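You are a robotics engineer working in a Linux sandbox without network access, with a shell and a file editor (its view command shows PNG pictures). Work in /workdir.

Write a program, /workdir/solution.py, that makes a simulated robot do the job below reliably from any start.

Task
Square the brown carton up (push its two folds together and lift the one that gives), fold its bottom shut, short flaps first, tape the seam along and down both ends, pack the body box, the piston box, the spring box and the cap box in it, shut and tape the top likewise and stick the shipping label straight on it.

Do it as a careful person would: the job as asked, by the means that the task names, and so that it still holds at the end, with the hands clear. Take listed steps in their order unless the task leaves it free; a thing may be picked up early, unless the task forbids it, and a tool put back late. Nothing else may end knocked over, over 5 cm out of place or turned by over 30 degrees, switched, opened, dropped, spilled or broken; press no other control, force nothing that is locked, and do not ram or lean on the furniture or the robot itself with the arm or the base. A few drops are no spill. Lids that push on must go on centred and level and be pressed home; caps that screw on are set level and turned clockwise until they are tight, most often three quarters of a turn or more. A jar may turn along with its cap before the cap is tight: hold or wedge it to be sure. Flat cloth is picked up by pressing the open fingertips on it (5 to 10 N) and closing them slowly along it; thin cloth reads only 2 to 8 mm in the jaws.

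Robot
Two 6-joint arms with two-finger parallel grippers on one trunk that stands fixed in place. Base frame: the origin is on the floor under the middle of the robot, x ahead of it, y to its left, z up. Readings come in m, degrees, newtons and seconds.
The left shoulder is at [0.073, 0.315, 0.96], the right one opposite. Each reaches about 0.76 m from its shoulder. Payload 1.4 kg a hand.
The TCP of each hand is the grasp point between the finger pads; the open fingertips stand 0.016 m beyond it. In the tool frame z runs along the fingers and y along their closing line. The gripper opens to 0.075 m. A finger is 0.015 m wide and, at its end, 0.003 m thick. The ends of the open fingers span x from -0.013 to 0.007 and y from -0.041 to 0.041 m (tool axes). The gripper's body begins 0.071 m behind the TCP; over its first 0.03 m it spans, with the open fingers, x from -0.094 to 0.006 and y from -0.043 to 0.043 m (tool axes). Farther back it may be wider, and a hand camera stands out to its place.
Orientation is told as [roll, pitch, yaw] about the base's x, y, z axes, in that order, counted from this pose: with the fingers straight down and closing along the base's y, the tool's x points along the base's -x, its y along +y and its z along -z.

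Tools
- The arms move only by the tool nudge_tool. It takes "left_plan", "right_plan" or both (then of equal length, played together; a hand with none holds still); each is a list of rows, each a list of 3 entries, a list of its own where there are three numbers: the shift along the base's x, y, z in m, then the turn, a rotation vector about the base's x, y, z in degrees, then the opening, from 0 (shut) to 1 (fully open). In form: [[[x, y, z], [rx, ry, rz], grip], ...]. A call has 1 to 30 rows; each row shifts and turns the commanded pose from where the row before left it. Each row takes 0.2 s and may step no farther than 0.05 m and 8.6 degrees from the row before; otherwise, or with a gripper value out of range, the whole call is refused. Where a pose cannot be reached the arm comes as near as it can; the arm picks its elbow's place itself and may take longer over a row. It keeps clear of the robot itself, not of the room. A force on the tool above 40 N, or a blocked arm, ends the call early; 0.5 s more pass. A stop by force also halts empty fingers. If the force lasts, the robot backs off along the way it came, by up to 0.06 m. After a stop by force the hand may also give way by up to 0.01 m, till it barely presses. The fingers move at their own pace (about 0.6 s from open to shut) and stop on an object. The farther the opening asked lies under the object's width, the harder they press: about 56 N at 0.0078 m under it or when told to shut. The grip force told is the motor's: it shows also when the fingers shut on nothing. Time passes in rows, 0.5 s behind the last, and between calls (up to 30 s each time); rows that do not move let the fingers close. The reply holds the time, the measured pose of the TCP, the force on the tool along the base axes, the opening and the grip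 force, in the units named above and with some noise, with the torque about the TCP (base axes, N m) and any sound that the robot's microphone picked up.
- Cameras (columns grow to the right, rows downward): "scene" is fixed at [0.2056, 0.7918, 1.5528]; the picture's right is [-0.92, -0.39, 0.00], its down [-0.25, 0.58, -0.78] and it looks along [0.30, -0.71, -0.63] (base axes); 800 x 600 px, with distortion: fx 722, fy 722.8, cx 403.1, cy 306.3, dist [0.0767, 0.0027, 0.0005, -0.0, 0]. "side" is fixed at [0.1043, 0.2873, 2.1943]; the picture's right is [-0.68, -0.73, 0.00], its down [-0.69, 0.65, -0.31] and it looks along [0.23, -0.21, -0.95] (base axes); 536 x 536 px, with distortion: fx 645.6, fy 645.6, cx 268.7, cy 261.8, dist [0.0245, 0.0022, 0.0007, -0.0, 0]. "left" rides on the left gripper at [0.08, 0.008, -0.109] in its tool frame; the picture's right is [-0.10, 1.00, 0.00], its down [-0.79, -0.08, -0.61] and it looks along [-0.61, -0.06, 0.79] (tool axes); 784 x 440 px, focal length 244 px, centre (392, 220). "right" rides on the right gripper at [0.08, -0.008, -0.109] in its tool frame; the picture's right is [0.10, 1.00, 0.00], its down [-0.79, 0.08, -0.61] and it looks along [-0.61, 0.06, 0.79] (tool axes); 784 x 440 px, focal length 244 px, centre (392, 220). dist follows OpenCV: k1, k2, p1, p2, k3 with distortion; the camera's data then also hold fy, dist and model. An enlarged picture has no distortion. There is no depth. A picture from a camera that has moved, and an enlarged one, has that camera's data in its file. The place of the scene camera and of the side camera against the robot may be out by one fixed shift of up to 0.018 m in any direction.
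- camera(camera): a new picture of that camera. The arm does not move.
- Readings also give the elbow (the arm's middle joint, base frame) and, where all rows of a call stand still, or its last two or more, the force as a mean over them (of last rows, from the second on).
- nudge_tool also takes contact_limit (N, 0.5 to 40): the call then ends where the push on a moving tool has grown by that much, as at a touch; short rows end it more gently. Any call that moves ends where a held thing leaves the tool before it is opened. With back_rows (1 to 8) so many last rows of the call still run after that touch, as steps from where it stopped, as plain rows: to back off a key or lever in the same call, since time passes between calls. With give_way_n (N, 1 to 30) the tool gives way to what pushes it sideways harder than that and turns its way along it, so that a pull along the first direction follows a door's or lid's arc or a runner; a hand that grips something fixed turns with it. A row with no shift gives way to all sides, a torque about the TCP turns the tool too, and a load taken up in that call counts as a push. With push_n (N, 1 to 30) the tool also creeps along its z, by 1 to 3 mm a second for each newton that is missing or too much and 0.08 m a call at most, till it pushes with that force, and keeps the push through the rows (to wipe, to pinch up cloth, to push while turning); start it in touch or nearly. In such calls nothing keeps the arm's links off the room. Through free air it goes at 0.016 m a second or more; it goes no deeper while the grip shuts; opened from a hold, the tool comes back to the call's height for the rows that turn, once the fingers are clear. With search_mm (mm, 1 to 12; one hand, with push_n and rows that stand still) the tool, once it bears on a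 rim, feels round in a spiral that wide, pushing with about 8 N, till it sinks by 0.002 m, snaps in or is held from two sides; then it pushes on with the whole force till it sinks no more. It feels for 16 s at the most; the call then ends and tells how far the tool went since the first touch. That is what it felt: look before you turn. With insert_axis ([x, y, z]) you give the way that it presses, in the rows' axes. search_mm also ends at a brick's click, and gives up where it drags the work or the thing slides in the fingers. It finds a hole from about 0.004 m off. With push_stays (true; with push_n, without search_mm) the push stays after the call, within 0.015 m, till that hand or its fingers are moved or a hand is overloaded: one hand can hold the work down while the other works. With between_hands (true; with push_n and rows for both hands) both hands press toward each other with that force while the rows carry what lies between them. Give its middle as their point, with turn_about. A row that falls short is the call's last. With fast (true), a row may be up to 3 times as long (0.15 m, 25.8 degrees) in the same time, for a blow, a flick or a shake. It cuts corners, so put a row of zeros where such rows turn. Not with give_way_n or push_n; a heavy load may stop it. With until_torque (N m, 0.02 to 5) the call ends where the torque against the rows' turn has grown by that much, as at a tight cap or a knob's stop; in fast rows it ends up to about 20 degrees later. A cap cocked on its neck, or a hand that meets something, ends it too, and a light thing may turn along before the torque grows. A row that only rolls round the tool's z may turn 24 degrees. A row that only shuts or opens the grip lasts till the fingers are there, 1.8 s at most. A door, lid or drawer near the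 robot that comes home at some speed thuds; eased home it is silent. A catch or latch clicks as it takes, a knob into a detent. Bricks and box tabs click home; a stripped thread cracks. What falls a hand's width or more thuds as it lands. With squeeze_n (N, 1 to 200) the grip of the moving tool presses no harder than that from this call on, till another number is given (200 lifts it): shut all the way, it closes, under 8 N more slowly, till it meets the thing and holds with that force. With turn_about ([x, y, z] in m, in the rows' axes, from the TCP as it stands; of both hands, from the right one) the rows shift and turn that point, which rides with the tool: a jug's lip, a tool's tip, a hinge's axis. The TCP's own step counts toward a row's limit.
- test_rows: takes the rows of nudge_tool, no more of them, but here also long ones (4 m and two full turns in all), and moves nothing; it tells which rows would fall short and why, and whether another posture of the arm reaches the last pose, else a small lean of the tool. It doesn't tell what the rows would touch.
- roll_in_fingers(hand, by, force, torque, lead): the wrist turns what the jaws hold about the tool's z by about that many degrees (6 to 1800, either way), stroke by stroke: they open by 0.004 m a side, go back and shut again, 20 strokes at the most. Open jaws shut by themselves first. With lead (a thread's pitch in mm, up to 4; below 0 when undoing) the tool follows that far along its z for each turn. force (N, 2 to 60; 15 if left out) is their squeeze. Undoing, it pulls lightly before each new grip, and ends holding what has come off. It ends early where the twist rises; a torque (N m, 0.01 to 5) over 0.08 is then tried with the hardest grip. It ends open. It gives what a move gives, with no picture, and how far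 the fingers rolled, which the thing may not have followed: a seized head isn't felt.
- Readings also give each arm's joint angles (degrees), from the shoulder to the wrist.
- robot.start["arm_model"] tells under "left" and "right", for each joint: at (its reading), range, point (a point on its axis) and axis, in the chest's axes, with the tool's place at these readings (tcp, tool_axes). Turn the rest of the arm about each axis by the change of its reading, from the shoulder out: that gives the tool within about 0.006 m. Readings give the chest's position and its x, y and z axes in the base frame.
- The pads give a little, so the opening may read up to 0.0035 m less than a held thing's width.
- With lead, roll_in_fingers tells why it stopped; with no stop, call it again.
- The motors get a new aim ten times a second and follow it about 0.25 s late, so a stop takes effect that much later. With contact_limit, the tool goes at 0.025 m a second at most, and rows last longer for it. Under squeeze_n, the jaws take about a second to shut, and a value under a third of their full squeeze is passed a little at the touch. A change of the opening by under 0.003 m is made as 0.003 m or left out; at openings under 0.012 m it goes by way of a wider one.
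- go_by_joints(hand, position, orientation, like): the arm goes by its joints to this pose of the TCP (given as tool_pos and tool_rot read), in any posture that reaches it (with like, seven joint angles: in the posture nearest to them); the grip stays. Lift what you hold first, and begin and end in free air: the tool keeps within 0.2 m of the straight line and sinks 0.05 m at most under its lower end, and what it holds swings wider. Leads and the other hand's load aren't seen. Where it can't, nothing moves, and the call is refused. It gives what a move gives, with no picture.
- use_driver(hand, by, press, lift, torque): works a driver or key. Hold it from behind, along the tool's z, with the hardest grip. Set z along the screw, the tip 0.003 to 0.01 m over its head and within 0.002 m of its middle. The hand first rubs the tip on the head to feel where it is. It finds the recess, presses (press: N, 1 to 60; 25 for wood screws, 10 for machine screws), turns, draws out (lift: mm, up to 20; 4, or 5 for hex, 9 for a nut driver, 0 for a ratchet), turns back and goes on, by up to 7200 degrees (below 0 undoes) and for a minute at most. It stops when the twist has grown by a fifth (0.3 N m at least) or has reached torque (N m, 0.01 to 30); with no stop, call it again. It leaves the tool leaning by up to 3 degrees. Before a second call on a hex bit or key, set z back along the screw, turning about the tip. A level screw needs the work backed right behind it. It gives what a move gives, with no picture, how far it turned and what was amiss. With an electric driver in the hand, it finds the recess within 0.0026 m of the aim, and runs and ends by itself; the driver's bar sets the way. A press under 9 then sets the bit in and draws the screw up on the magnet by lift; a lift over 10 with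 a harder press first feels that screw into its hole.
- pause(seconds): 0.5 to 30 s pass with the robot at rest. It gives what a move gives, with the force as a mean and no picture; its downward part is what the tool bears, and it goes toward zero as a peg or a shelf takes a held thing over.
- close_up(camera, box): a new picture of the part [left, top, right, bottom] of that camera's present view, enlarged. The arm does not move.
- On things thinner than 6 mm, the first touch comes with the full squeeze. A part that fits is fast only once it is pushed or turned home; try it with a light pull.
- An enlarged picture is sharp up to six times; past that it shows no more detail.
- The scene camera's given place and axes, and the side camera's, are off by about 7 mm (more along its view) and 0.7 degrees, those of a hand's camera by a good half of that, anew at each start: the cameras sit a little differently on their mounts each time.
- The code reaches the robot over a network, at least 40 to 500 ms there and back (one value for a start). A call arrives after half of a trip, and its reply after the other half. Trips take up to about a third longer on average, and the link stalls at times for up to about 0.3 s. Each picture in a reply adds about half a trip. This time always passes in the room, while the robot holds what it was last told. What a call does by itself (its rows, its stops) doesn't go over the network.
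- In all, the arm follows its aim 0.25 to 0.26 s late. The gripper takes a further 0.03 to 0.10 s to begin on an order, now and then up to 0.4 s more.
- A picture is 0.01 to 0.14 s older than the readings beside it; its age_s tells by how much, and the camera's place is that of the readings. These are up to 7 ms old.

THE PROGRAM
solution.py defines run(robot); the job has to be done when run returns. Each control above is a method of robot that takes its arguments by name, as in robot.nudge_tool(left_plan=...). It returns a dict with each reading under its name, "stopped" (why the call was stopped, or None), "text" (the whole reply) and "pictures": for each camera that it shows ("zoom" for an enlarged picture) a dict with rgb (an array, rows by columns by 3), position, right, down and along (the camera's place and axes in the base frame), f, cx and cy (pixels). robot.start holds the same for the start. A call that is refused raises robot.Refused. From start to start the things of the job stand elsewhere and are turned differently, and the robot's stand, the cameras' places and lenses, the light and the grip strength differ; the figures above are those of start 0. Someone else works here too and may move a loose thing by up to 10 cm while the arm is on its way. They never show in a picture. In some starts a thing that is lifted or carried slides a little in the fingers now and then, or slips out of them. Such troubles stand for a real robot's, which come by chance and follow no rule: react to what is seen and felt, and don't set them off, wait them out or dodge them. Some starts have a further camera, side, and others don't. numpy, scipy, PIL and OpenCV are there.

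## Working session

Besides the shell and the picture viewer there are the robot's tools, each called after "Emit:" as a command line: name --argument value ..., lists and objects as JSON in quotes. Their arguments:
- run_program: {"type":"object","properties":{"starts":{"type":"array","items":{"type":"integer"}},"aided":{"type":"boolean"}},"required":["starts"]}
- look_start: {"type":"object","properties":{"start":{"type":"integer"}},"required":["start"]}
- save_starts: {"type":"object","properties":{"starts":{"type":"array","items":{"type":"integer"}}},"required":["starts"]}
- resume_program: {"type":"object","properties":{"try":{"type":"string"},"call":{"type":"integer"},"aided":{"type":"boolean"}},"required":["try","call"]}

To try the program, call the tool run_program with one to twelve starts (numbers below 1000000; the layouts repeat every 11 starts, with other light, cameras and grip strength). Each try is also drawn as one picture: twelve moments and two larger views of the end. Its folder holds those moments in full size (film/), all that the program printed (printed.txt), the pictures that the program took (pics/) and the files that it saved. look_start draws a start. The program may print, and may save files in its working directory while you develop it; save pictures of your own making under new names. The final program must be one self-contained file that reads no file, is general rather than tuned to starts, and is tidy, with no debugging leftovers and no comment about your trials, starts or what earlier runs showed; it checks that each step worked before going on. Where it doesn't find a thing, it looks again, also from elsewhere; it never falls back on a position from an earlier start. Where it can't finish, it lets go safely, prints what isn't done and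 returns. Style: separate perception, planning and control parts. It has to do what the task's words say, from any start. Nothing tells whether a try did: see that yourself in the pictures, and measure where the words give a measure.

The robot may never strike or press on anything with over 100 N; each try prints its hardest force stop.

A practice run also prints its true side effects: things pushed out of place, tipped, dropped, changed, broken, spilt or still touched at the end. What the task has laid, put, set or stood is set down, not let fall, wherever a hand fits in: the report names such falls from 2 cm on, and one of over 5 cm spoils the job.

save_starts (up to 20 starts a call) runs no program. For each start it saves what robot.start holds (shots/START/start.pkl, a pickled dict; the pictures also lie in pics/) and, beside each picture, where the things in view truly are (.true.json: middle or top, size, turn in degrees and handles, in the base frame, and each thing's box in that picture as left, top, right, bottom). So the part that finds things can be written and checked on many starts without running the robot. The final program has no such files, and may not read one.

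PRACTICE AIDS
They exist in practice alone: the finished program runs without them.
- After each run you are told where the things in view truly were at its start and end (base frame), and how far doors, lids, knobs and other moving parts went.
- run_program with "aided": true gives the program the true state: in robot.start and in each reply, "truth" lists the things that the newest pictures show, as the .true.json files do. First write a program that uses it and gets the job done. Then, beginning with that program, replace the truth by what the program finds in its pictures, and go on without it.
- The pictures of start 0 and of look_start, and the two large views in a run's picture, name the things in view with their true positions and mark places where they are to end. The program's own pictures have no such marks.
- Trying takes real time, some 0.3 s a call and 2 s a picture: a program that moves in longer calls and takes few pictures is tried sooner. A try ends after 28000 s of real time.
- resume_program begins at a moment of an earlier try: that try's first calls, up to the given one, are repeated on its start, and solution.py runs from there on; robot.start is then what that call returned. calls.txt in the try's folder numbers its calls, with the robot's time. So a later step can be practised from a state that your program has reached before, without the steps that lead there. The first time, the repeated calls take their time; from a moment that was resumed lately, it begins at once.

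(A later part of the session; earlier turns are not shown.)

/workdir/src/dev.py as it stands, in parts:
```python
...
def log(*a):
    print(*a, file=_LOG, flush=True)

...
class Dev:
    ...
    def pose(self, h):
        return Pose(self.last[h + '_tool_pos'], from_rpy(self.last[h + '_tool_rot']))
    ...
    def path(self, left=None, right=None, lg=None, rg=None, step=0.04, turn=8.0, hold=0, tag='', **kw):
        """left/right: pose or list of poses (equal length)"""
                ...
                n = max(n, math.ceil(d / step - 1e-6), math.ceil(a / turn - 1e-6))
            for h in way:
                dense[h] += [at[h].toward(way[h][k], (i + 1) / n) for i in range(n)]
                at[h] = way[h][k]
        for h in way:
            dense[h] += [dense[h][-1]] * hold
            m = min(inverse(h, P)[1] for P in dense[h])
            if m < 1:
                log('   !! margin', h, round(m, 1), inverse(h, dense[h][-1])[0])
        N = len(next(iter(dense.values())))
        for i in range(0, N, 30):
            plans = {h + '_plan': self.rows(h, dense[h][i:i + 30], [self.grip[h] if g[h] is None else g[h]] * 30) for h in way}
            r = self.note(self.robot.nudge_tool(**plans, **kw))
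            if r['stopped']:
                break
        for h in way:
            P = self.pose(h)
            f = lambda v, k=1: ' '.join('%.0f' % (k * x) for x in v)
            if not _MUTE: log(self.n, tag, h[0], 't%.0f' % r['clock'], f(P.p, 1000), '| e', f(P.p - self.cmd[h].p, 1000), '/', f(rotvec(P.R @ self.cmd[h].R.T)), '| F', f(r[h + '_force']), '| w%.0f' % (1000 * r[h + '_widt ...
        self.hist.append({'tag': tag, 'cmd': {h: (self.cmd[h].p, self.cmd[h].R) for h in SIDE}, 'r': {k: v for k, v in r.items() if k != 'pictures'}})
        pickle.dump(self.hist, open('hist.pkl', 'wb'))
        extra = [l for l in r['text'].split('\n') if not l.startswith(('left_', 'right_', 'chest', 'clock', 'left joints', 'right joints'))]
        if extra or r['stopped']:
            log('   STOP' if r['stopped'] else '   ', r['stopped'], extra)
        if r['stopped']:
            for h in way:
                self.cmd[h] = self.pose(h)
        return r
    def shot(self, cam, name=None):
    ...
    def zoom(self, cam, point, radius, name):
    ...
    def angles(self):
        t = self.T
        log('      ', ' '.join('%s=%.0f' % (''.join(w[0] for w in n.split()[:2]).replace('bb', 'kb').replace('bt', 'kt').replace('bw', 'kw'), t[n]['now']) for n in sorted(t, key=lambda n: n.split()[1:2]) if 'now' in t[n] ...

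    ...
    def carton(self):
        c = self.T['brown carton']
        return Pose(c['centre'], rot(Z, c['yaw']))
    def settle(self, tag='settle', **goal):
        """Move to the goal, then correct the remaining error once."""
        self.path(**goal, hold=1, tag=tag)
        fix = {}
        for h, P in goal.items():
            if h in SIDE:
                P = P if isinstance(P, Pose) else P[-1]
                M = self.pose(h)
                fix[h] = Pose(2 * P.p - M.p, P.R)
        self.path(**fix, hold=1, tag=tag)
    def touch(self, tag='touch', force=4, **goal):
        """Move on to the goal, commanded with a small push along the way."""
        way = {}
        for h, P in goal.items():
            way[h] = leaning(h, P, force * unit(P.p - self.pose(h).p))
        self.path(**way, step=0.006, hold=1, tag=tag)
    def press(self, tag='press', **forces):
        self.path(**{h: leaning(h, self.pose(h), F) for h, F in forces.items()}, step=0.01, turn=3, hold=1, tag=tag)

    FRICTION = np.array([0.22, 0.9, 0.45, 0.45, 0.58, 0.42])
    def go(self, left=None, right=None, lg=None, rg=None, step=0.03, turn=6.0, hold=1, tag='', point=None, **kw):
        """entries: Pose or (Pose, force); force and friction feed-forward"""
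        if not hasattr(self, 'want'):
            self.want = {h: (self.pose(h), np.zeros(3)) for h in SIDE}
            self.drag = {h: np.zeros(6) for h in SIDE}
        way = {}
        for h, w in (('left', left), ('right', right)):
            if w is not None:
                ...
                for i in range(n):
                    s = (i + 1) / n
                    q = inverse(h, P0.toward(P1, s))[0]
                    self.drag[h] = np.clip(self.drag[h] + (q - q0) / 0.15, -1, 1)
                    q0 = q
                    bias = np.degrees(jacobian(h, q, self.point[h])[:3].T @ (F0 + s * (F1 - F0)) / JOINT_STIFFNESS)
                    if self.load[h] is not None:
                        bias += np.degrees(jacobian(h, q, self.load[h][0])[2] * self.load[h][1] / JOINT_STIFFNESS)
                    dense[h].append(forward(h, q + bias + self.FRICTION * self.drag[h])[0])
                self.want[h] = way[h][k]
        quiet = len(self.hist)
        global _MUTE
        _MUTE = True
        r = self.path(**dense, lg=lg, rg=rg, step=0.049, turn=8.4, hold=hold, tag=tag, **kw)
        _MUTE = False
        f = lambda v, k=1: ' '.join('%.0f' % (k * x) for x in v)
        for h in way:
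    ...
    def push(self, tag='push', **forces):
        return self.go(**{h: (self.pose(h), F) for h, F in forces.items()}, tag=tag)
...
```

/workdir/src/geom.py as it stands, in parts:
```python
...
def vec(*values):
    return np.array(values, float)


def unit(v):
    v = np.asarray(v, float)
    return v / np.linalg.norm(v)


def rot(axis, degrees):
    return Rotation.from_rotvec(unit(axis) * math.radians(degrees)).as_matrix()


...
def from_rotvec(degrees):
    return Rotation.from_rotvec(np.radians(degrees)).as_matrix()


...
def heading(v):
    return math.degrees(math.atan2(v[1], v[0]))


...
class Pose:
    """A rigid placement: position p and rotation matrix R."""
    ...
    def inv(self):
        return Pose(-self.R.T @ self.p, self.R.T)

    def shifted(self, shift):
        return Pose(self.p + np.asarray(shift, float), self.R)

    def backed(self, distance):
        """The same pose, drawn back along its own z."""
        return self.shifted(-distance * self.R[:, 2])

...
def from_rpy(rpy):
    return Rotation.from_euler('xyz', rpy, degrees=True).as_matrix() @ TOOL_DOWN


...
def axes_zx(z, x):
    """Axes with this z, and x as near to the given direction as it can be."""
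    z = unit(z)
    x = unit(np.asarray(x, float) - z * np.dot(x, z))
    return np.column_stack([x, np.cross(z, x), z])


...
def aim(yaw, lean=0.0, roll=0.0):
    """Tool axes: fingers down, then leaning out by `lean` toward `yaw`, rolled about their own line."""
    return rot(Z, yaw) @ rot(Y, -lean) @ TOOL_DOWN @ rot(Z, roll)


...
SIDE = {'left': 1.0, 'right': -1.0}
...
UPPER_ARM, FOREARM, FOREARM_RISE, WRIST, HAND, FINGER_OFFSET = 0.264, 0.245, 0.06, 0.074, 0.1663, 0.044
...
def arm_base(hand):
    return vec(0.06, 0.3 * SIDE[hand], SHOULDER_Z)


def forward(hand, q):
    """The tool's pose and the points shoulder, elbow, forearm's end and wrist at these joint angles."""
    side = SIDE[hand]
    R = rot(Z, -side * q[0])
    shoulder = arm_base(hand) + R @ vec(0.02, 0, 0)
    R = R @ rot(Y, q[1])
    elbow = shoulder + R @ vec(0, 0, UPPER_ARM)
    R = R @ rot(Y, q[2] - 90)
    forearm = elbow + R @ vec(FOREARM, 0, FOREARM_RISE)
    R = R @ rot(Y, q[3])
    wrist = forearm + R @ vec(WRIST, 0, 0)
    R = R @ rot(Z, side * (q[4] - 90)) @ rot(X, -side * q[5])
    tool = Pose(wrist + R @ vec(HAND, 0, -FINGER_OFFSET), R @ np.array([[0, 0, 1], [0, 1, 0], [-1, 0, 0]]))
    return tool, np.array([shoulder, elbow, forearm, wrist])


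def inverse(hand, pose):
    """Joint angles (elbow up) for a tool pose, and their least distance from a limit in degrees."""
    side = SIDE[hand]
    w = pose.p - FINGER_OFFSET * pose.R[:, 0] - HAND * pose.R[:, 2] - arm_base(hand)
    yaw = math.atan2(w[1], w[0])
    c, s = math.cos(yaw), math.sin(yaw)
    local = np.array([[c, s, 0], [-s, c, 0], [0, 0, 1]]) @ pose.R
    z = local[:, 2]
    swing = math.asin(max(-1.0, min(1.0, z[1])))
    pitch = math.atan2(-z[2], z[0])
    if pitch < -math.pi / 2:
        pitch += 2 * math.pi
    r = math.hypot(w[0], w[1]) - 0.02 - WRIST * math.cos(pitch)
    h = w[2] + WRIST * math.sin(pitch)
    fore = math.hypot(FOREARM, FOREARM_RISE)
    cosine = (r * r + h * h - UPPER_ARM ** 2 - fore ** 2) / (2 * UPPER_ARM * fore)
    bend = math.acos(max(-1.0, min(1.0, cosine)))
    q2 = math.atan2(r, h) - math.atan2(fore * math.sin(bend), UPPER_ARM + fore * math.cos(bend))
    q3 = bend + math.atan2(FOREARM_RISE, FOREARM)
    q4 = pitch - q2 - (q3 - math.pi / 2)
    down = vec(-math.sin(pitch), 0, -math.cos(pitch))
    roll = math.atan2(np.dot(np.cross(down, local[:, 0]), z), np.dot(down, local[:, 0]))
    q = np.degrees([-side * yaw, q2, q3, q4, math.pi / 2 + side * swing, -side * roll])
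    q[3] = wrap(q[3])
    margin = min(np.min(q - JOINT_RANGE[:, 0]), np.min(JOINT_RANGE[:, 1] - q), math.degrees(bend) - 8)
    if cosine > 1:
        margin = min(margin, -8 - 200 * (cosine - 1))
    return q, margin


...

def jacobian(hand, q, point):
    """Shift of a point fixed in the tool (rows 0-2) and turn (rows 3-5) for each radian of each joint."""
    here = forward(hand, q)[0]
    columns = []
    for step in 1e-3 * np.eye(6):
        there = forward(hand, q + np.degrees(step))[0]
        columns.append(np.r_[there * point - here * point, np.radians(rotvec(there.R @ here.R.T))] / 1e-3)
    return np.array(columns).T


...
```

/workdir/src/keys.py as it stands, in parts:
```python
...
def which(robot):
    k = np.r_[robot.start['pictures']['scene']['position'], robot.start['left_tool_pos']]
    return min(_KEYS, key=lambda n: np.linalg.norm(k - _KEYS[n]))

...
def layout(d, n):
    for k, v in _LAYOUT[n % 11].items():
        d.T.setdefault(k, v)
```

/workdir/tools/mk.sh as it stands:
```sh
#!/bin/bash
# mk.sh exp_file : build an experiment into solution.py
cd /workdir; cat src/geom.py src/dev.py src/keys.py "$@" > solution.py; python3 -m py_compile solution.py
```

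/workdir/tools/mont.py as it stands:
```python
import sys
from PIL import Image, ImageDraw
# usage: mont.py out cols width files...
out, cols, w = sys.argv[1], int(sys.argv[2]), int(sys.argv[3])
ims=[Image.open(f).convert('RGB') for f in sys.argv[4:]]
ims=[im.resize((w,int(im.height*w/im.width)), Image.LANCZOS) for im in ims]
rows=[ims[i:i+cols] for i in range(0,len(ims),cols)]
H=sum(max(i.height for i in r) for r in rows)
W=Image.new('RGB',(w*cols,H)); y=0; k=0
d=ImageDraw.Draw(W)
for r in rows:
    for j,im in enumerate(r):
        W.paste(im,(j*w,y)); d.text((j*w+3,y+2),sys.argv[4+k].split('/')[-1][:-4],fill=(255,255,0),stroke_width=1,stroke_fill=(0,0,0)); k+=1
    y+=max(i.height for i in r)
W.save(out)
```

View /workdir/start0/pics/000_scene.png

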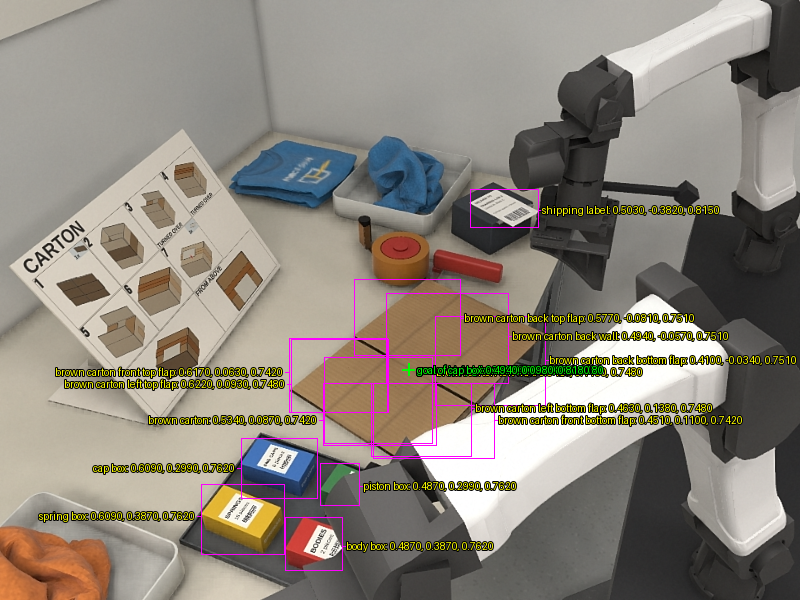

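```bash
cd /workdir; ls runs/017_start5 runs/017_start5/*/ | head -60; cut -c1-200 runs/017_start5/log.txt | tail -70
```

```text
runs/017_start5:
a0.pkl
a0.png
c.pkl
c.png
calls.txt
f17.pkl
f17.png
f25.pkl
f25.png
film
film.png
hist.pkl
log.txt
pics
printed.txt
solution.py
states.pkl
z.pkl
z.png

runs/017_start5/film/:
00_0s.png
01_6s.png
02_12s.png
03_12s.png
04_21s.png
05_26s.png
06_31s.png
07_40s.png
08_45s.png
09_45s.png
10_52s.png
11_52s.png

runs/017_start5/pics/:
000_left.json
000_left.png
000_right.json
000_right.png
000_scene.json
000_scene.png
000_side.json
000_side.png
013_zoom.json
013_zoom.png
022_zoom.json
022_zoom.png
033_zoom.json
033_zoom.png
038_left.json
038_left.png
039_zoom.json
039_zoom.png
began 11:21:31
1  l 386 150 854 | e -2 2 -2 / 0 0 0 | F -2 1 -0 | w0
1  r 534 -64 883 | e -3 1 -2 / -0 0 0 | F -2 -0 -1 | w75
2  l 386 148 765 | e -1 1 -3 / 0 0 0 | F 1 -0 0 | w0
2  r 534 -64 778 | e -2 0 1 / -0 0 0 | F 1 1 0 | w75
3  l 383 151 755 | e -5 4 1 / 1 1 0 | F -4 0 10 | w0
3  r 532 -63 764 | e -5 2 0 / -0 1 1 | F 0 1 6 | w75
4  l 422 150 760 | e -2 1 -2 / 0 0 -0 | F -1 0 0 | w0
5 push l 420 149 756 | e -3 -1 -4 / -0 1 -0 | F -2 -0 17 | w0
       kb=0 rb=-0 fb=-0 lb=0 kt=0 lt=0 ft=0 kw=178 lw=2 | [0.551, 0.172, 0.742] -89.0 0
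6  r 532 -46 765 | e -6 7 2 / 1 1 1 | F -2 -6 3 | w75
       kb=0 rb=-0 fb=-0 lb=0 kt=0 lt=0 ft=0 kw=178 lw=2 | [0.55, 0.173, 0.742] -89.0 0
7  r 536 -25 837 | e -1 9 4 / 2 -0 0 | F -0 -4 -2 | w75
       kb=0 rb=-0 fb=-0 lb=0 kt=0 lt=0 ft=0 kw=150 lw=30 | [0.551, 0.177, 0.742] -88.0 0
   !! margin right -7.3 [39.5887 70.8822 14.4967 63.1171 91.3904 39.518 ]
    None ['the left forearm leant on something, up to 7 N']
8  r 528 73 908 | e -7 -17 -0 / 2 -1 1 | F 4 -6 2 | w75
       kb=0 rb=-0 fb=0 lb=0 kt=0 lt=0 ft=0 kw=101 lw=79 | [0.551, 0.177, 0.742] -88.0 0
   !! margin right -7.9 [39.2545 76.1978 15.4631 69.0761 92.9187 38.6609]
    None ['right hand out of reach, approached as far as the arm can: row 4 (row 4: the arm would meet the other arm; short by 0.007 m and 1.0 degrees)', 'the left forearm leant on something, up to 12
9  r 526 71 903 | e -9 -20 -1 / 1 -1 1 | F 4 -7 9 | w75
       kb=0 rb=-0 fb=0 lb=0 kt=0 lt=0 ft=0 kw=102 lw=78 | [0.551, 0.177, 0.742] -88.0 0
    None ['left hand out of reach, approached as far as the arm can: row 1 (row 1: the arm would meet the other arm; short by 0.009 m and 2.0 degrees)', 'the left forearm leant on something, up to 9 N
11 push l 420 151 755 | e 0 0 0 / 0 0 0 | F -1 -2 23 | w0
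    None ['left hand out of reach, approached as far as the arm can: row 1 (row 1: the arm would meet the other arm; short by 0.029 m and 2.0 degrees)', 'the left forearm leant on something, up to 9 N
12  l 420 151 755 | e 36 2 -50 / 0 1 -1 | F -1 -2 22 | w0
       kb=0 rb=-0 fb=0 lb=0 kt=0 lt=0 ft=0 kw=102 lw=78 | [0.551, 0.177, 0.742] -88.0 0
    None ['the left forearm leant on something, up to 9 N']
14  l 420 151 756 | e -13 -160 -60 / 108 -27 -112 | F -1 -4 23 | w0
    None ['left hand out of reach, approached as far as the arm can: row 1 (row 1: the arm would meet the other arm; short by 0.012 m and 0.0 degrees)', 'the left forearm leant on something, up to 9 N
15  l 420 151 756 | e -28 -97 -60 / 108 -27 -112 | F -2 -3 24 | w0
       kb=0 rb=-0 fb=0 lb=0 kt=0 lt=0 ft=0 kw=102 lw=78 | [0.551, 0.177, 0.742] -88.0 0
    None ['left hand out of reach, approached as far as the arm can: row 2 (row 2: the arm would meet the other arm; short by 0.008 m and 0.0 degrees)', 'the left forearm leant on something, up to 9 N
16  l 420 151 756 | e -68 -78 -60 / 108 -27 -112 | F -1 -3 24 | w0
       kb=0 rb=-0 fb=0 lb=0 kt=0 lt=0 ft=0 kw=102 lw=78 | [0.551, 0.177, 0.742] -88.0 0
    None ['left hand out of reach, approached as far as the arm can: row 2 (row 2: the arm would meet the other arm; short by 0.009 m and 0.0 degrees)', 'the left forearm leant on something, up to 9 N
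17  l 420 152 756 | e -93 -81 -60 / 108 -27 -112 | F -2 -3 24 | w0
       kb=0 rb=-0 fb=0 lb=0 kt=0 lt=0 ft=0 kw=102 lw=78 | [0.551, 0.177, 0.742] -88.0 0
    None ['left hand out of reach, approached as far as the arm can: row 1 (row 1: the arm would meet the other arm; short by 0.015 m and 1.0 degrees)', 'the left forearm leant on something, up to 9 N
19  l 420 152 756 | e 32 -74 -60 / 108 -27 -112 | F -1 -2 24 | w0
       kb=0 rb=-0 fb=0 lb=0 kt=0 lt=0 ft=0 kw=102 lw=78 | [0.551, 0.177, 0.742] -88.0 0
   !! margin right -6.1 [36.1689 71.927  21.0626 69.7015 93.7762 35.4594]
    None ['the left forearm leant on something, up to 9 N']
20  r 526 57 898 | e 1 -14 -4 / -2 1 -1 | F 2 -2 5 | w75
       kb=0 rb=-0 fb=-0 lb=0 kt=0 lt=0 ft=0 kw=108 lw=72 | [0.551, 0.177, 0.742] -88.0 0
   STOP stopped in row 6 (left hand): the force on the tool passed its limit at 46 N (the readings are from after the stop); the commanded pose is now the measured one ['stops so far: 1, the hardest a
21  l 405 201 757 | e -28 -110 -58 / 96 -36 -116 | F -2 0 3 | w0
    None ['stops so far: 1, the hardest at 46 N']
23  l 450 249 813 | e 3 -0 -2 / -1 -1 -1 | F -1 0 2 | w0
       kb=-1 rb=-0 fb=1 lb=-8 kt=0 lt=1 ft=0 kw=116 lw=64 | [0.574, 0.191, 0.743] -99.0 1
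    None ['stops so far: 1, the hardest at 46 N']
24  l 492 236 812 | e 4 7 -3 / 0 -1 -0 | F -1 1 1 | w0
       kb=-1 rb=-0 fb=0 lb=-8 kt=0 lt=1 ft=0 kw=118 lw=62 | [0.599, 0.183, 0.743] -104.0 1
    None ['stops so far: 1, the hardest at 46 N']
25  l 526 246 811 | e 4 9 -5 / 0 -1 0 | F -3 0 1 | w0
       kb=-0 rb=-0 fb=0 lb=-10 kt=0 lt=1 ft=0 kw=118 lw=62 | [0.62, 0.173, 0.743] -110.0 1
    None ['stops so far: 1, the hardest at 46 N']
27  l 387 227 811 | e -1 2 -5 / -1 0 -1 | F -0 0 -1 | w0
       kb=-0 rb=-0 fb=0 lb=-10 kt=0 lt=1 ft=1 kw=118 lw=62 | [0.62, 0.173, 0.743] -110.0 1
    None ['stops so far: 1, the hardest at 46 N']
28  r 521 30 881 | e -5 -13 -11 / -3 2 -1 | F 2 0 0 | w75
       kb=2 rb=-0 fb=0 lb=-8 kt=0 lt=1 ft=1 kw=127 lw=53 | [0.622, 0.174, 0.742] -110.0 0
   !! margin right -7.6 [32.3934 65.0418 14.2108 77.1535 93.7405 33.7054]
    None ["right hand out of reach, approached as far as the arm can: row 10 (row 10: the arm can't take that pose from this posture; short by 0.009 m and 0.0 degrees)", 'stops so far: 1, the hardest 
29  r 537 26 944 | e 16 16 13 / 4 -6 -0 | F 0 1 0 | w75
       kb=2 rb=-0 fb=0 lb=-8 kt=0 lt=1 ft=1 kw=149 lw=31 | [0.624, 0.175, 0.742] -109.0 0
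```

```bash
cd /workdir
cat >> src/geom.py <<'E'


HAND_SPHERES = np.array([  # x, y, z in the tool's axes, and radius
    [-0.003, 0, 0.004, 0.010], [-0.012, 0, -0.018, 0.018], [-0.025, 0, -0.045, 0.030],
    [-0.020, 0.020, -0.086, 0.030], [-0.020, -0.020, -0.086, 0.030],
    [-0.068, 0.020, -0.086, 0.030], [-0.068, -0.020, -0.086, 0.030],
    [-0.044, 0, -0.125, 0.040], [-0.044, 0, -0.165, 0.045],
    [0.015, 0, -0.135, 0.015], [0.050, 0, -0.128, 0.015], [0.090, 0, -0.120, 0.028]])


def arm_spheres(hand, q):
    """Spheres (x, y, z, radius) that stand for the arm and its hand."""
    tool, (shoulder, elbow, forearm, wrist) = forward(hand, q)
    links = [np.r_[a + s * (b - a), radius] for a, b, radius, n in
             ((shoulder, elbow, 0.045, 5), (elbow, forearm, 0.042, 6), (forearm, wrist, 0.042, 2))
             for s in np.linspace(0, 1, n + 1)[1:]]
    return np.vstack([links, np.c_[tool * HAND_SPHERES[:, :3], HAND_SPHERES[:, 3]]])


def clearance(a, b):
    """Least gap between two sets of spheres."""
    return np.min(np.linalg.norm(a[:, None, :3] - b[None, :, :3], axis=2) - a[:, None, 3] - b[None, :, 3])
E
python3 - <<'E'
import sys,pickle; sys.path.insert(0,'/workdir/src')
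from geom import *
H=pickle.load(open('/workdir/runs/017_start5/hist.pkl','rb'))
for i in (6,7,8,9,10,19):
    r=H[i]['r']; S={h:arm_spheres(h,inverse(h,Pose(r[h+'_tool_pos'],from_rpy(r[h+'_tool_rot'])))[0]) for h in SIDE}
    a,b=S['left'],S['right']; D=np.linalg.norm(a[:,None,:3]-b[None,:,:3],axis=2)-a[:,None,3]-b[None,:,3]
    print(i,round(D.min(),3),np.unravel_index(D.argmin(),D.shape))
print(H[8]['r']['text'][-700:])
E
python3 tools/mont.py tmp/m.png 2 700 runs/017_start5/film/03_12s.png runs/017_start5/film/04_21s.png; cat exp/e9.py | head -60
```

```text
6 0.088 (np.int64(18), np.int64(24))
7 0.031 (np.int64(11), np.int64(24))
8 0.03 (np.int64(11), np.int64(24))
9 0.03 (np.int64(11), np.int64(24))
10 0.03 (np.int64(11), np.int64(24))
19 0.147 (np.int64(24), np.int64(24))
7.3, -57.3]
left_elbow: [0.1989, 0.202, 1.1769]
right_tool_pos: [0.5257, 0.0708, 0.9028]
right_tool_rot: [16.8, -24.8, -4.4]
right_force: [4.3, -6.6, 8.6]
right_moment: [0.03, 1.3, 0.66]
right_width: 0.075
right_gripper_force: 0.0
right_joint angles: [36.7, 68.3, 0.0, 18.8, 63.4, 92.7, 36.8]
right_elbow: [0.2731, -0.1409, 1.0581]
right hand out of reach, approached as far as the arm can: row 4 (row 4: the arm would meet the other arm; short by 0.007 m and 1.0 degrees)
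right joints allow a turn about the tool's z of: [80.0, 0.0]
the left forearm leant on something, up to 12 N
chest position: [-0.0004, -0.0003, 0.96]
chest axes: [[1.0, 0.0, 0.0003], [0.0, 1.0, 0.0002], [-0.0003, -0.0002, 1.0]]
def ledge(d):
    C = d.carton()
    ex, ey = C.R[:,0], C.R[:,1]
    def tip(p, R): return Pose(C * p, R).backed(0.016)
    RL = rot(ex, 30) @ aim(heading(ey)-90, 0)
    RR = rot(ey, 20) @ aim(heading(ey), 25)
    yr = -0.035
    d.go(left=tip(vec(0.02,-0.15,0.1),RL), right=tip(vec(0.272,yr,0.12),RR), lg=0, rg=0)
    d.go(left=tip(vec(0.02,-0.15,0.012),RL), right=tip(vec(0.272,yr,0.012),RR))
    d.go(left=(tip(vec(0.02,-0.15,-0.002),RL),-3*Z), right=(tip(vec(0.272,yr,-0.002),RR),-3*Z), step=0.005)
    z0 = (C.inv()*(d.pose('left')*vec(0,0,0.016)))[2]; log('z0', z0)
    d.go(left=tip(vec(0.02,-0.15,z0+0.007),RL), step=0.005)
    d.go(left=tip(vec(0.02,-0.113,z0+0.007),RL), step=0.005)
    d.angles()
    d.push(left=-15*Z+1*ey); d.angles()
    d.zoom('scene', C*vec(0.02,-0.12,0.0), 0.05, 'a0')
    C = d.carton(); ex, ey = C.R[:,0], C.R[:,1]
    def at(th, F):
        t = math.radians(th)
        u = vec(math.cos(t),0,math.sin(t)); n = vec(-math.sin(t),0,math.cos(t))
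        k = min(1, th/40)
        return (tip(vec(0.105,yr,0.002)+0.15*u-0.006*n+vec(0.003,0,-0.004-0.006*k), RR), C.R@(-6*(1-0.6*k)*u+F*n))
    d.go(right=(at(2,0)[0], -6*ex-2*Z), step=0.005); d.angles()
    th = 2
    for top in (12, 24, 45):
        d.go(right=[at(t,min(4,1+t/6)) for t in np.linspace(th,top,5)[1:]], step=0.006, hold=2); d.angles(); th = top
    d.zoom('scene', C*vec(0.07,-0.05,0.05), 0.16, 'a1')
    for top in (60, 75, 90):
        d.go(right=[at(t,4) for t in np.linspace(th,top,5)[1:]], step=0.006, hold=2); d.angles(); th = top
    d.zoom('scene', C*vec(0.07,-0.05,0.05), 0.16, 'a2')
    d.go(right=d.pose('right').shifted(0.12*ex+0.01*Z), step=0.01, hold=3); d.angles()
    d.robot.pause(seconds=5)
    d.zoom('scene', C*vec(0.07,-0.05,0.05), 0.16, 'a3'); d.angles()

def tape(d):
    C = d.carton()
    t = d.T['red tape gun']; G = Pose(t['centre'], rot(Z, t['yaw']))
    H = grasp(35, -0.062)
    T = G*H
    RL = aim(-30, 20)
    def tip(p, R): return Pose(C * p, R).backed(0.016)
    d.go(right=T.shifted(0.1*Z), left=tip(vec(0.0,0.02,0.1),RL), lg=0.6)
    d.go(right=T.shifted(-0.002*Z), left=tip(vec(0.0,0.02,0.02),RL), step=0.015)
    d.go(rg=0, hold=4)
    d.shot('right','g0'); showgun(d)
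    d.go(right=T.shifted(0.1*Z), step=0.015, hold=4)
    d.shot('right','g1'); d.zoom('side', T.p, 0.2, 'g2'); showgun(d)
    d.go(left=(tip(vec(0.0,0.02,0.008),RL),-4*Z), step=0.005); d.push(left=-14*Z)
    s = level(190)
    p0 = C*vec(0.17,0.11,0.022)
    at = lambda a, z, b=-58: gun(p0+a*s+z*Z, s, b)*H
    d.go(right=at(0,0.08), hold=3); d.zoom('scene', p0+0.08*Z, 0.17, 'g3'); showgun(d)
    for z in (0.03,0.0,-0.03):
        d.go(right=at(0,z), step=0.01, hold=2); showgun(d)
    d.zoom('scene', p0+0.03*Z, 0.08, 'g4')
    for a in (0.04,0.08,0.12):
        d.go(right=at(a,-0.03), step=0.008, hold=2); showgun(d); d.angles()
    d.zoom('scene', p0+0.03*Z+0.05*s, 0.1, 'g5'); d.shot('right','g6')
    d.go(right=at(0.12,0.06), step=0.008, hold=2)
    d.zoom('scene', p0+0.03*Z+0.05*s, 0.1, 'g7'); d.shot('left','g8')
```

View /workdir/tmp/m.png

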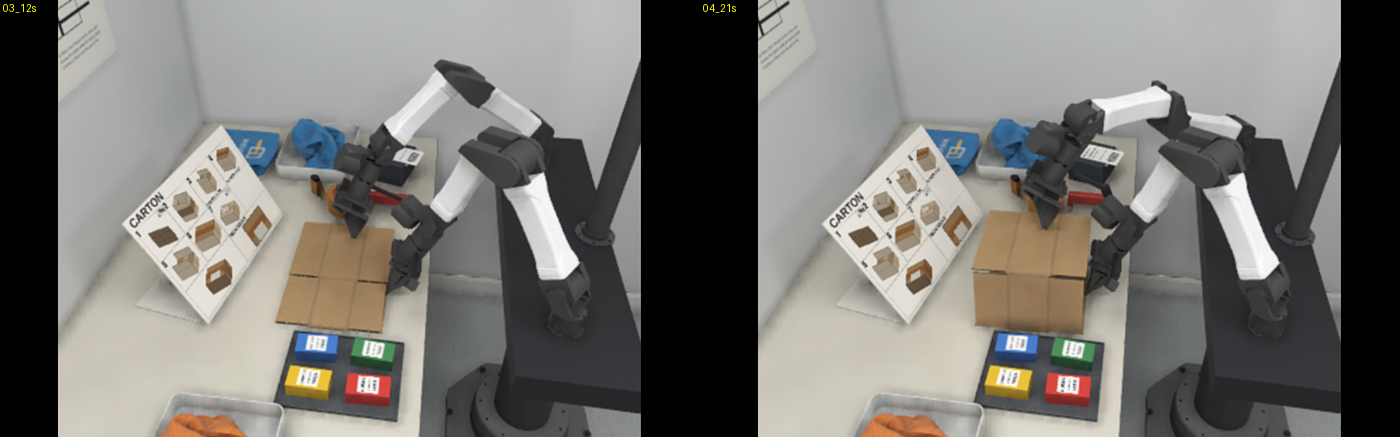

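```bash
cd /workdir; python3 - <<'E'
s=open('src/dev.py').read()
s=s.replace("""        N = len(next(iter(dense.values())))
        for i in range(0, N, 30):""","""        N = len(next(iter(dense.values())))
        sp = lambda h, i: arm_spheres(h, inverse(h, dense[h][i] if h in dense else self.pose(h))[0])
        c = min(clearance(sp('left', i), sp('right', i)) for i in range(N))
        if c < 0.05:
            log('   !! arms', self.n + 1, round(c, 3))
        for i in range(0, N, 30):""")
s=s.replace("log('   !! margin', h,","log('   !! margin', self.n + 1, h,")
s=s.replace("""if not l.startswith(('left_', 'right_', 'chest', 'clock', 'left joints', 'right joints'))]""","""if not l.startswith(('left_', 'right_', 'chest', 'clock', 'left joints', 'right joints', 'stops so far'))]""")
open('src/dev.py','w').write(s)
E
cat > exp/e13.py <<'E'
def tipat(C, p, R, side=0, g=0):
    return Pose(C * p, R).backed(0.016).shifted(-side * 0.0375 * g * R[:, 1])

def erect(d, tops=(89,), yr=0.015):
    C = d.carton()
    ex, ey = C.R[:,0], C.R[:,1]
    RL = rot(ex, 30) @ aim(heading(ey)-90, 0)
    RR = lambda th: rot(ey, 14+min(th,110)*0.25) @ aim(heading(ey), 25+min(th,90)*0.15)
    side = np.sign(RR(0)[:,1] @ ex)
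    xl = -0.005
    tl = lambda *p: tipat(C, vec(*p), RL)
    tr = lambda p, th=0: tipat(C, vec(*p), RR(th), side, 1)
    d.go(left=tl(xl,-0.15,0.1), right=tr((0.27,yr,0.12)), lg=0, rg=1)
    d.go(left=tl(xl,-0.15,0.012), right=tr((0.27,yr,0.012)))
    d.go(left=(tl(xl,-0.15,-0.002),-3*Z), right=(tr((0.27,yr,-0.002)),-3*Z), step=0.005)
    z0 = (C.inv()*(d.pose('left')*vec(0,0,0.016)))[2]
    d.go(left=[tl(xl,-0.15,z0+0.007), tl(xl,-0.113,z0+0.007)], step=0.005)
    d.push(left=-16*Z+1*ey); d.angles()
    C = d.carton(); ex, ey = C.R[:,0], C.R[:,1]
    def at(th):
        t = math.radians(th); k = min(1, th/40)
        u = vec(math.cos(t),0,math.sin(t)); n = vec(-math.sin(t),0,math.cos(t))
        return (tr(vec(0.105,yr,0.002)+0.15*u+vec(0.002+0.004*math.sin(t),0,-0.009-0.012*k), th), C.R@(vec(-6+2*k,0,0)+min(2,0.5+th/10)*math.cos(t)*Z))
    d.go(right=(at(2)[0], -6*ex-2*Z), step=0.005)
    d.go(right=[at(t) for t in np.linspace(2,30,6)[1:]], step=0.008); d.angles()
    for top in tops:
        d.go(right=[at(t) for t in np.linspace(30,top,10)[1:]], step=0.012); d.angles()
        if len(tops) > 1:
            d.go(right=[at(t)[0] for t in np.linspace(top,25,10)[1:]], step=0.015, hold=3); d.angles()
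    if len(tops) > 1:
        return
    d.zoom('scene', C*vec(0.0,-0.05,0.07), 0.18, 'a0')
    d.go(right=(at(89)[0].shifted(-0.015*Z), -3*ex-10*Z)); d.angles()
    d.push(left=0*Z)
    d.go(left=tl(xl-0.02,-0.16,0.05)); d.angles()

def shortflap(d, hand, sx, top=115, first=True):
    C = d.carton(); ex, ey = C.R[:,0], C.R[:,1]
    R = aim(heading(ey)+sx*50, 55, 0)
    def at(ph, F=0, r=0.058):
        p = math.radians(ph); u = vec(-sx*math.sin(p),-math.cos(p),0); n = vec(-sx*math.cos(p),math.sin(p),0)
        return (tipat(C, vec(sx*0.105,-0.044,0.055)+r*u-0.006*n, R), C.R@(F*n))
    if first:
        d.go(**{hand:[at(0)[0].shifted(-0.05*ey+0.02*sx*ex+0.06*Z), at(0)[0].shifted(0.02*sx*ex)]})
    for a,b in ((0,45),(45,90),(90,top))[0 if first else 1:]:
        d.go(**{hand:[at(t,min(2,t/20)) for t in np.linspace(a,b,4)]}, step=0.012); d.angles()
    d.zoom('scene', C*vec(0.0,-0.05,0.07), 0.18, 'f%d'%d.n)
    d.go(**{hand:[at(t)[0] for t in (90,60,30,10)]}, step=0.012, hold=2); d.angles()

def run(robot):
    d = Dev(robot)
    n = which(robot); layout(d, n)
    if n in (19,):
        erect(d, (90, 110, 128))
        return
    erect(d)
    shortflap(d, 'left', -1, 100)
    C = d.carton(); ex = C.R[:,0]
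    shortflap(d, 'left', -1, 125, False)
    d.go(right=(d.pose('right').shifted(0.005*ex), -10*Z+0*ex)); d.angles()
    d.go(right=[d.pose('right'), d.pose('right').shifted(0.05*Z+0.05*ex)], step=0.01, hold=4); d.angles()
    d.shot('left','c'); d.zoom('scene', C*vec(0.0,-0.05,0.07), 0.18, 'z')
E
tools/mk.sh exp/e13.py; for n in 8 19 6 5; do python3 tools/dry.py $n; done
```

```text
   !! arms 8 0.029
   !! arms 10 0.021
   !! arms 11 0.023
   !! arms 12 0.015
   !! margin 13 left -2.6 [ 14.2062   2.6481 175.5604 -51.9117  75.1005 -10.7161]
   !! arms 13 0.034
   !! margin 14 left 0.6 [ 27.5195  11.0031 164.1311 -52.0832  86.8509  -2.314 ]
start 8 calls 26 t 52
   !! arms 8 0.027
   !! arms 9 0.045
   !! arms 10 -0.006
   !! arms 11 0.005
   !! arms 12 -0.012
   !! arms 13 -0.011
start 19 calls 13 t 45
   !! arms 8 0.037
   !! arms 10 0.033
   !! arms 11 0.044
   !! arms 12 0.038
start 6 calls 26 t 52
   !! arms 10 0.039
   !! arms 11 0.042
   !! arms 12 0.028
start 5 calls 26 t 52
```

```bash
cd /workdir; cp src/geom.py tmp/geom_old.py; python3 - <<'E'
s=open('src/geom.py').read()
s=s.replace('''    v = np.asarray(v, float)
    return v / np.linalg.norm(v)
''','''    v = np.asarray(v, float)
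    return v / math.sqrt(v @ v)


def cross(a, b):
    return vec(a[1] * b[2] - a[2] * b[1], a[2] * b[0] - a[0] * b[2], a[0] * b[1] - a[1] * b[0])
''')
s=s.replace('''    return Rotation.from_rotvec(unit(axis) * math.radians(degrees)).as_matrix()
''','''    return cv2.Rodrigues(unit(axis) * math.radians(degrees))[0]
''')
s=s.replace('''    return Rotation.from_rotvec(np.radians(degrees)).as_matrix()
''','''    return cv2.Rodrigues(np.radians(np.asarray(degrees, float)))[0]
''')
s=s.replace('np.cross(','cross(')
a=s.index('def forward(hand, q):'); b=s.index('def inverse(hand, pose):')
s=s[:a]+'''def chain(hand, q):
    """The tool's pose, and a point on each joint's axis with that axis, at these joint angles."""
    side = SIDE[hand]
    yaw, upper, fore, pitch = np.radians([-side * q[0], q[1], q[1] + q[2] - 90, q[1] + q[2] + q[3] - 90])
    out, across = vec(math.cos(yaw), math.sin(yaw), 0), vec(-math.sin(yaw), math.cos(yaw), 0)

    def ahead(angle):
        return math.cos(angle) * out - math.sin(angle) * Z

    def above(angle):
        return math.sin(angle) * out + math.cos(angle) * Z

    shoulder = arm_base(hand) + 0.02 * out
    elbow = shoulder + UPPER_ARM * above(upper)
    forearm = elbow + FOREARM * ahead(fore) + FOREARM_RISE * above(fore)
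    along, up = ahead(pitch), above(pitch)
    wrist = forearm + WRIST * along
    swing, roll = math.radians(side * (q[4] - 90)), math.radians(-side * q[5])
    z = math.cos(swing) * along + math.sin(swing) * across
    sideways = math.cos(swing) * across - math.sin(swing) * along
    x = math.sin(roll) * sideways - math.cos(roll) * up
    y = math.cos(roll) * sideways + math.sin(roll) * up
    tool = Pose(wrist + HAND * z + FINGER_OFFSET * x, np.array([x, y, z]).T)
    points = np.array([arm_base(hand), shoulder, elbow, forearm, wrist, wrist])
    return tool, points, np.array([-side * Z, across, across, across, side * up, -side * z])


def forward(hand, q):
    return chain(hand, q)[0]


'''+s[b:]
a=s.index('def jacobian(hand'); b=s.index('HAND_SPHERES =')
s=s[:a]+'''def jacobian(hand, q, point):
    """Shift of a point fixed in the tool (rows 0-2) and turn (rows 3-5) for each radian of each joint."""
    tool, points, axes = chain(hand, q)
    return np.vstack([np.cross(axes, tool * point - points).T, axes.T])


'''+s[b:]
s=s.replace("tool, (shoulder, elbow, forearm, wrist) = forward(hand, q)","tool, (_, shoulder, elbow, forearm, wrist, _), _ = chain(hand, q)")
s=s.replace('''    links = [np.r_[a + s * (b - a), radius] for a, b, radius, n in
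             ((shoulder, elbow, 0.045, 5), (elbow, forearm, 0.042, 6), (forearm, wrist, 0.042, 2))
             for s in np.linspace(0, 1, n + 1)[1:]]
    return np.vstack([links, np.c_[tool * HAND_SPHERES[:, :3], HAND_SPHERES[:, 3]]])
''','''    centres = np.vstack([LINK_SHARES @ np.array([shoulder, elbow, forearm, wrist]), tool * HAND_SPHERES[:, :3]])
    return np.column_stack([centres, SPHERE_RADII])
''')
s=s.replace('''

def arm_spheres''','''
LINK_SHARES = np.array([(1 - s) * np.eye(4)[i] + s * np.eye(4)[i + 1]
                        for i, n in enumerate((5, 6, 2)) for s in np.linspace(0, 1, n + 1)[1:]])
SPHERE_RADII = np.r_[np.full(len(LINK_SHARES), 0.044), HAND_SPHERES[:, 3]]


def arm_spheres''')
open('src/geom.py','w').write(s)
d=open('src/dev.py').read()
d=d.replace("self.FRICTION * self.drag[h])[0])","self.FRICTION * self.drag[h]))")
a=d.index("    def settle("); b=d.index("    FRICTION =")
d=d[:a]+d[b:]
open('src/dev.py','w').write(d)
E
python3 - <<'E'
import sys,time; sys.path[:0]=['/workdir/src','/workdir/tmp']
import geom as g, geom_old as o, numpy as np
for h in g.SIDE:
    q=np.array([20,30,80,40,60,35.]); A=g.forward(h,q); B=o.forward(h,q)[0]
    print(abs(A.p-B.p).max(),abs(A.R-B.R).max(),abs(g.jacobian(h,q,(0,0,.016))-o.jacobian(h,q,(0,0,.016))).max(), g.inverse(h,A))
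t=time.time()
for i in range(1000): q=g.inverse(h,A)[0]
print(time.time()-t); t=time.time()
for i in range(1000): s=g.arm_spheres(h,q); g.clearance(s,s)
print(time.time()-t)
E
```

```text
6.938893903907228e-17 2.220446049250313e-16 0.0002166736776194082 (array([20., 30., 80., 40., 60., 35.]), np.float64(48.000000000000085))
6.938893903907228e-17 2.220446049250313e-16 0.0002166736776194082 (array([20., 30., 80., 40., 60., 35.]), np.float64(48.000000000000085))
0.019113540649414062
0.06223177909851074
```

```bash
cd /workdir; cat >> src/geom.py <<'E'


def best(score, low, high, rounds=8, samples=60):
    """The parameters between these bounds that score highest, by a narrowing random search, and their score."""
    low, high = np.array(low, float), np.array(high, float)
    chance = np.random.default_rng(0)
    top = (low + high) / 2
    mark = score(*top)
    for k in range(rounds):
        for _ in range(3 * samples if k == 0 else samples):
            trial = chance.uniform(low, high) if k == 0 else np.clip(
                top + chance.normal(size=len(low)) * (high - low) * 0.25 * 0.65 ** (k - 1), low, high)
            value = score(*trial)
            if value > mark:
                top, mark = trial, value
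    return top, mark


def ease(left=None, right=None, floor=0.745):
    """How freely the arms stand at these poses: 1 is ample, 0 is at a limit or in touch."""
    marks, spheres = [], []
    for hand, pose in (('left', left), ('right', right)):
        if pose is not None:
            q, margin = inverse(hand, pose)
            spheres.append(arm_spheres(hand, q))
            body = spheres[-1][-9:]
            marks += [(margin - 3) / 15, (np.min(body[:, 2] - body[:, 3]) - floor) / 0.03]
    if len(spheres) == 2:
        marks.append((clearance(*spheres) - 0.035) / 0.05)
    return min(marks)
E
python3 - <<'E'
s=open('/workdir/exp/e13.py').read()
a=s.index('def erect'); b=s.index('    d.go(left=tl(xl,-0.15,0.1)')
s=s[:a]+'''def erect(d, tops=(89,)):
    C = d.carton()
    ex, ey = C.R[:,0], C.R[:,1]
    def make(xl, ll, yr, f0, f1, s1, yw):
        RL = rot(ex, 30) @ aim(heading(ey)-90, ll)
        RR = lambda th: rot(ey, 14+min(th,110)/90*s1) @ rot(ex, f0+min(th,90)/90*(f1-f0)) @ aim(heading(ey)+yw*min(th,90)/90, 0)
        return RL, RR
    def score(xl, ll, yr, *p):
        RL, RR = make(xl, ll, yr, *p)
        L = tipat(C, vec(xl,-0.113,0.002), RL)
        return min(ease(L, tipat(C, vec(0.107+0.15*math.cos(math.radians(t)), yr, 0.15*math.sin(math.radians(t))-0.01), RR(t), -1, 1)) for t in (0,45,max(tops)))
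    p, m = best(score, (-0.02,-15,-0.03,0,0,0,0), (0.03,25,0.04,35,45,30,20)); log('!! plan', p, m)
    xl, ll, yr = p[:3]
    RL, RR = make(*p)
    side = np.sign(RR(0)[:,1] @ ex)
    tl = lambda *p: tipat(C, vec(*p), RL)
    tr = lambda p, th=0: tipat(C, vec(*p), RR(th), side, 1)
'''+s[b:]
s=s.replace("tl(xl-0.02,-0.16,0.05)","tl(xl-0.05,-0.16,0.03)").replace("aim(heading(ey)+sx*50, 55, 0)","aim(heading(ey)+sx*55, 50, 0)")
open('/workdir/exp/e13.py','w').write(s)
E
tools/mk.sh exp/e13.py; for n in 8 19 6 5; do python3 tools/dry.py $n; done
```

```text
!! plan [-0.0113 11.072  -0.0014 11.6455 11.0211 20.136  20.    ] 1.633888621986812
start 8 calls 26 t 51
!! plan [-0.02   25.      0.0147 19.8466  8.6286 29.7331  0.0929] 1.0055712913610886
start 19 calls 13 t 45
!! plan [ 0.0137 -0.9415  0.0213  2.0319  5.2891 25.0924 16.2138] 1.5451689277667935
start 6 calls 26 t 51
!! plan [-0.0192 11.0803 -0.0104 17.9213 18.2814 30.      1.0001] 1.6338887553636032
start 5 calls 26 t 51
```

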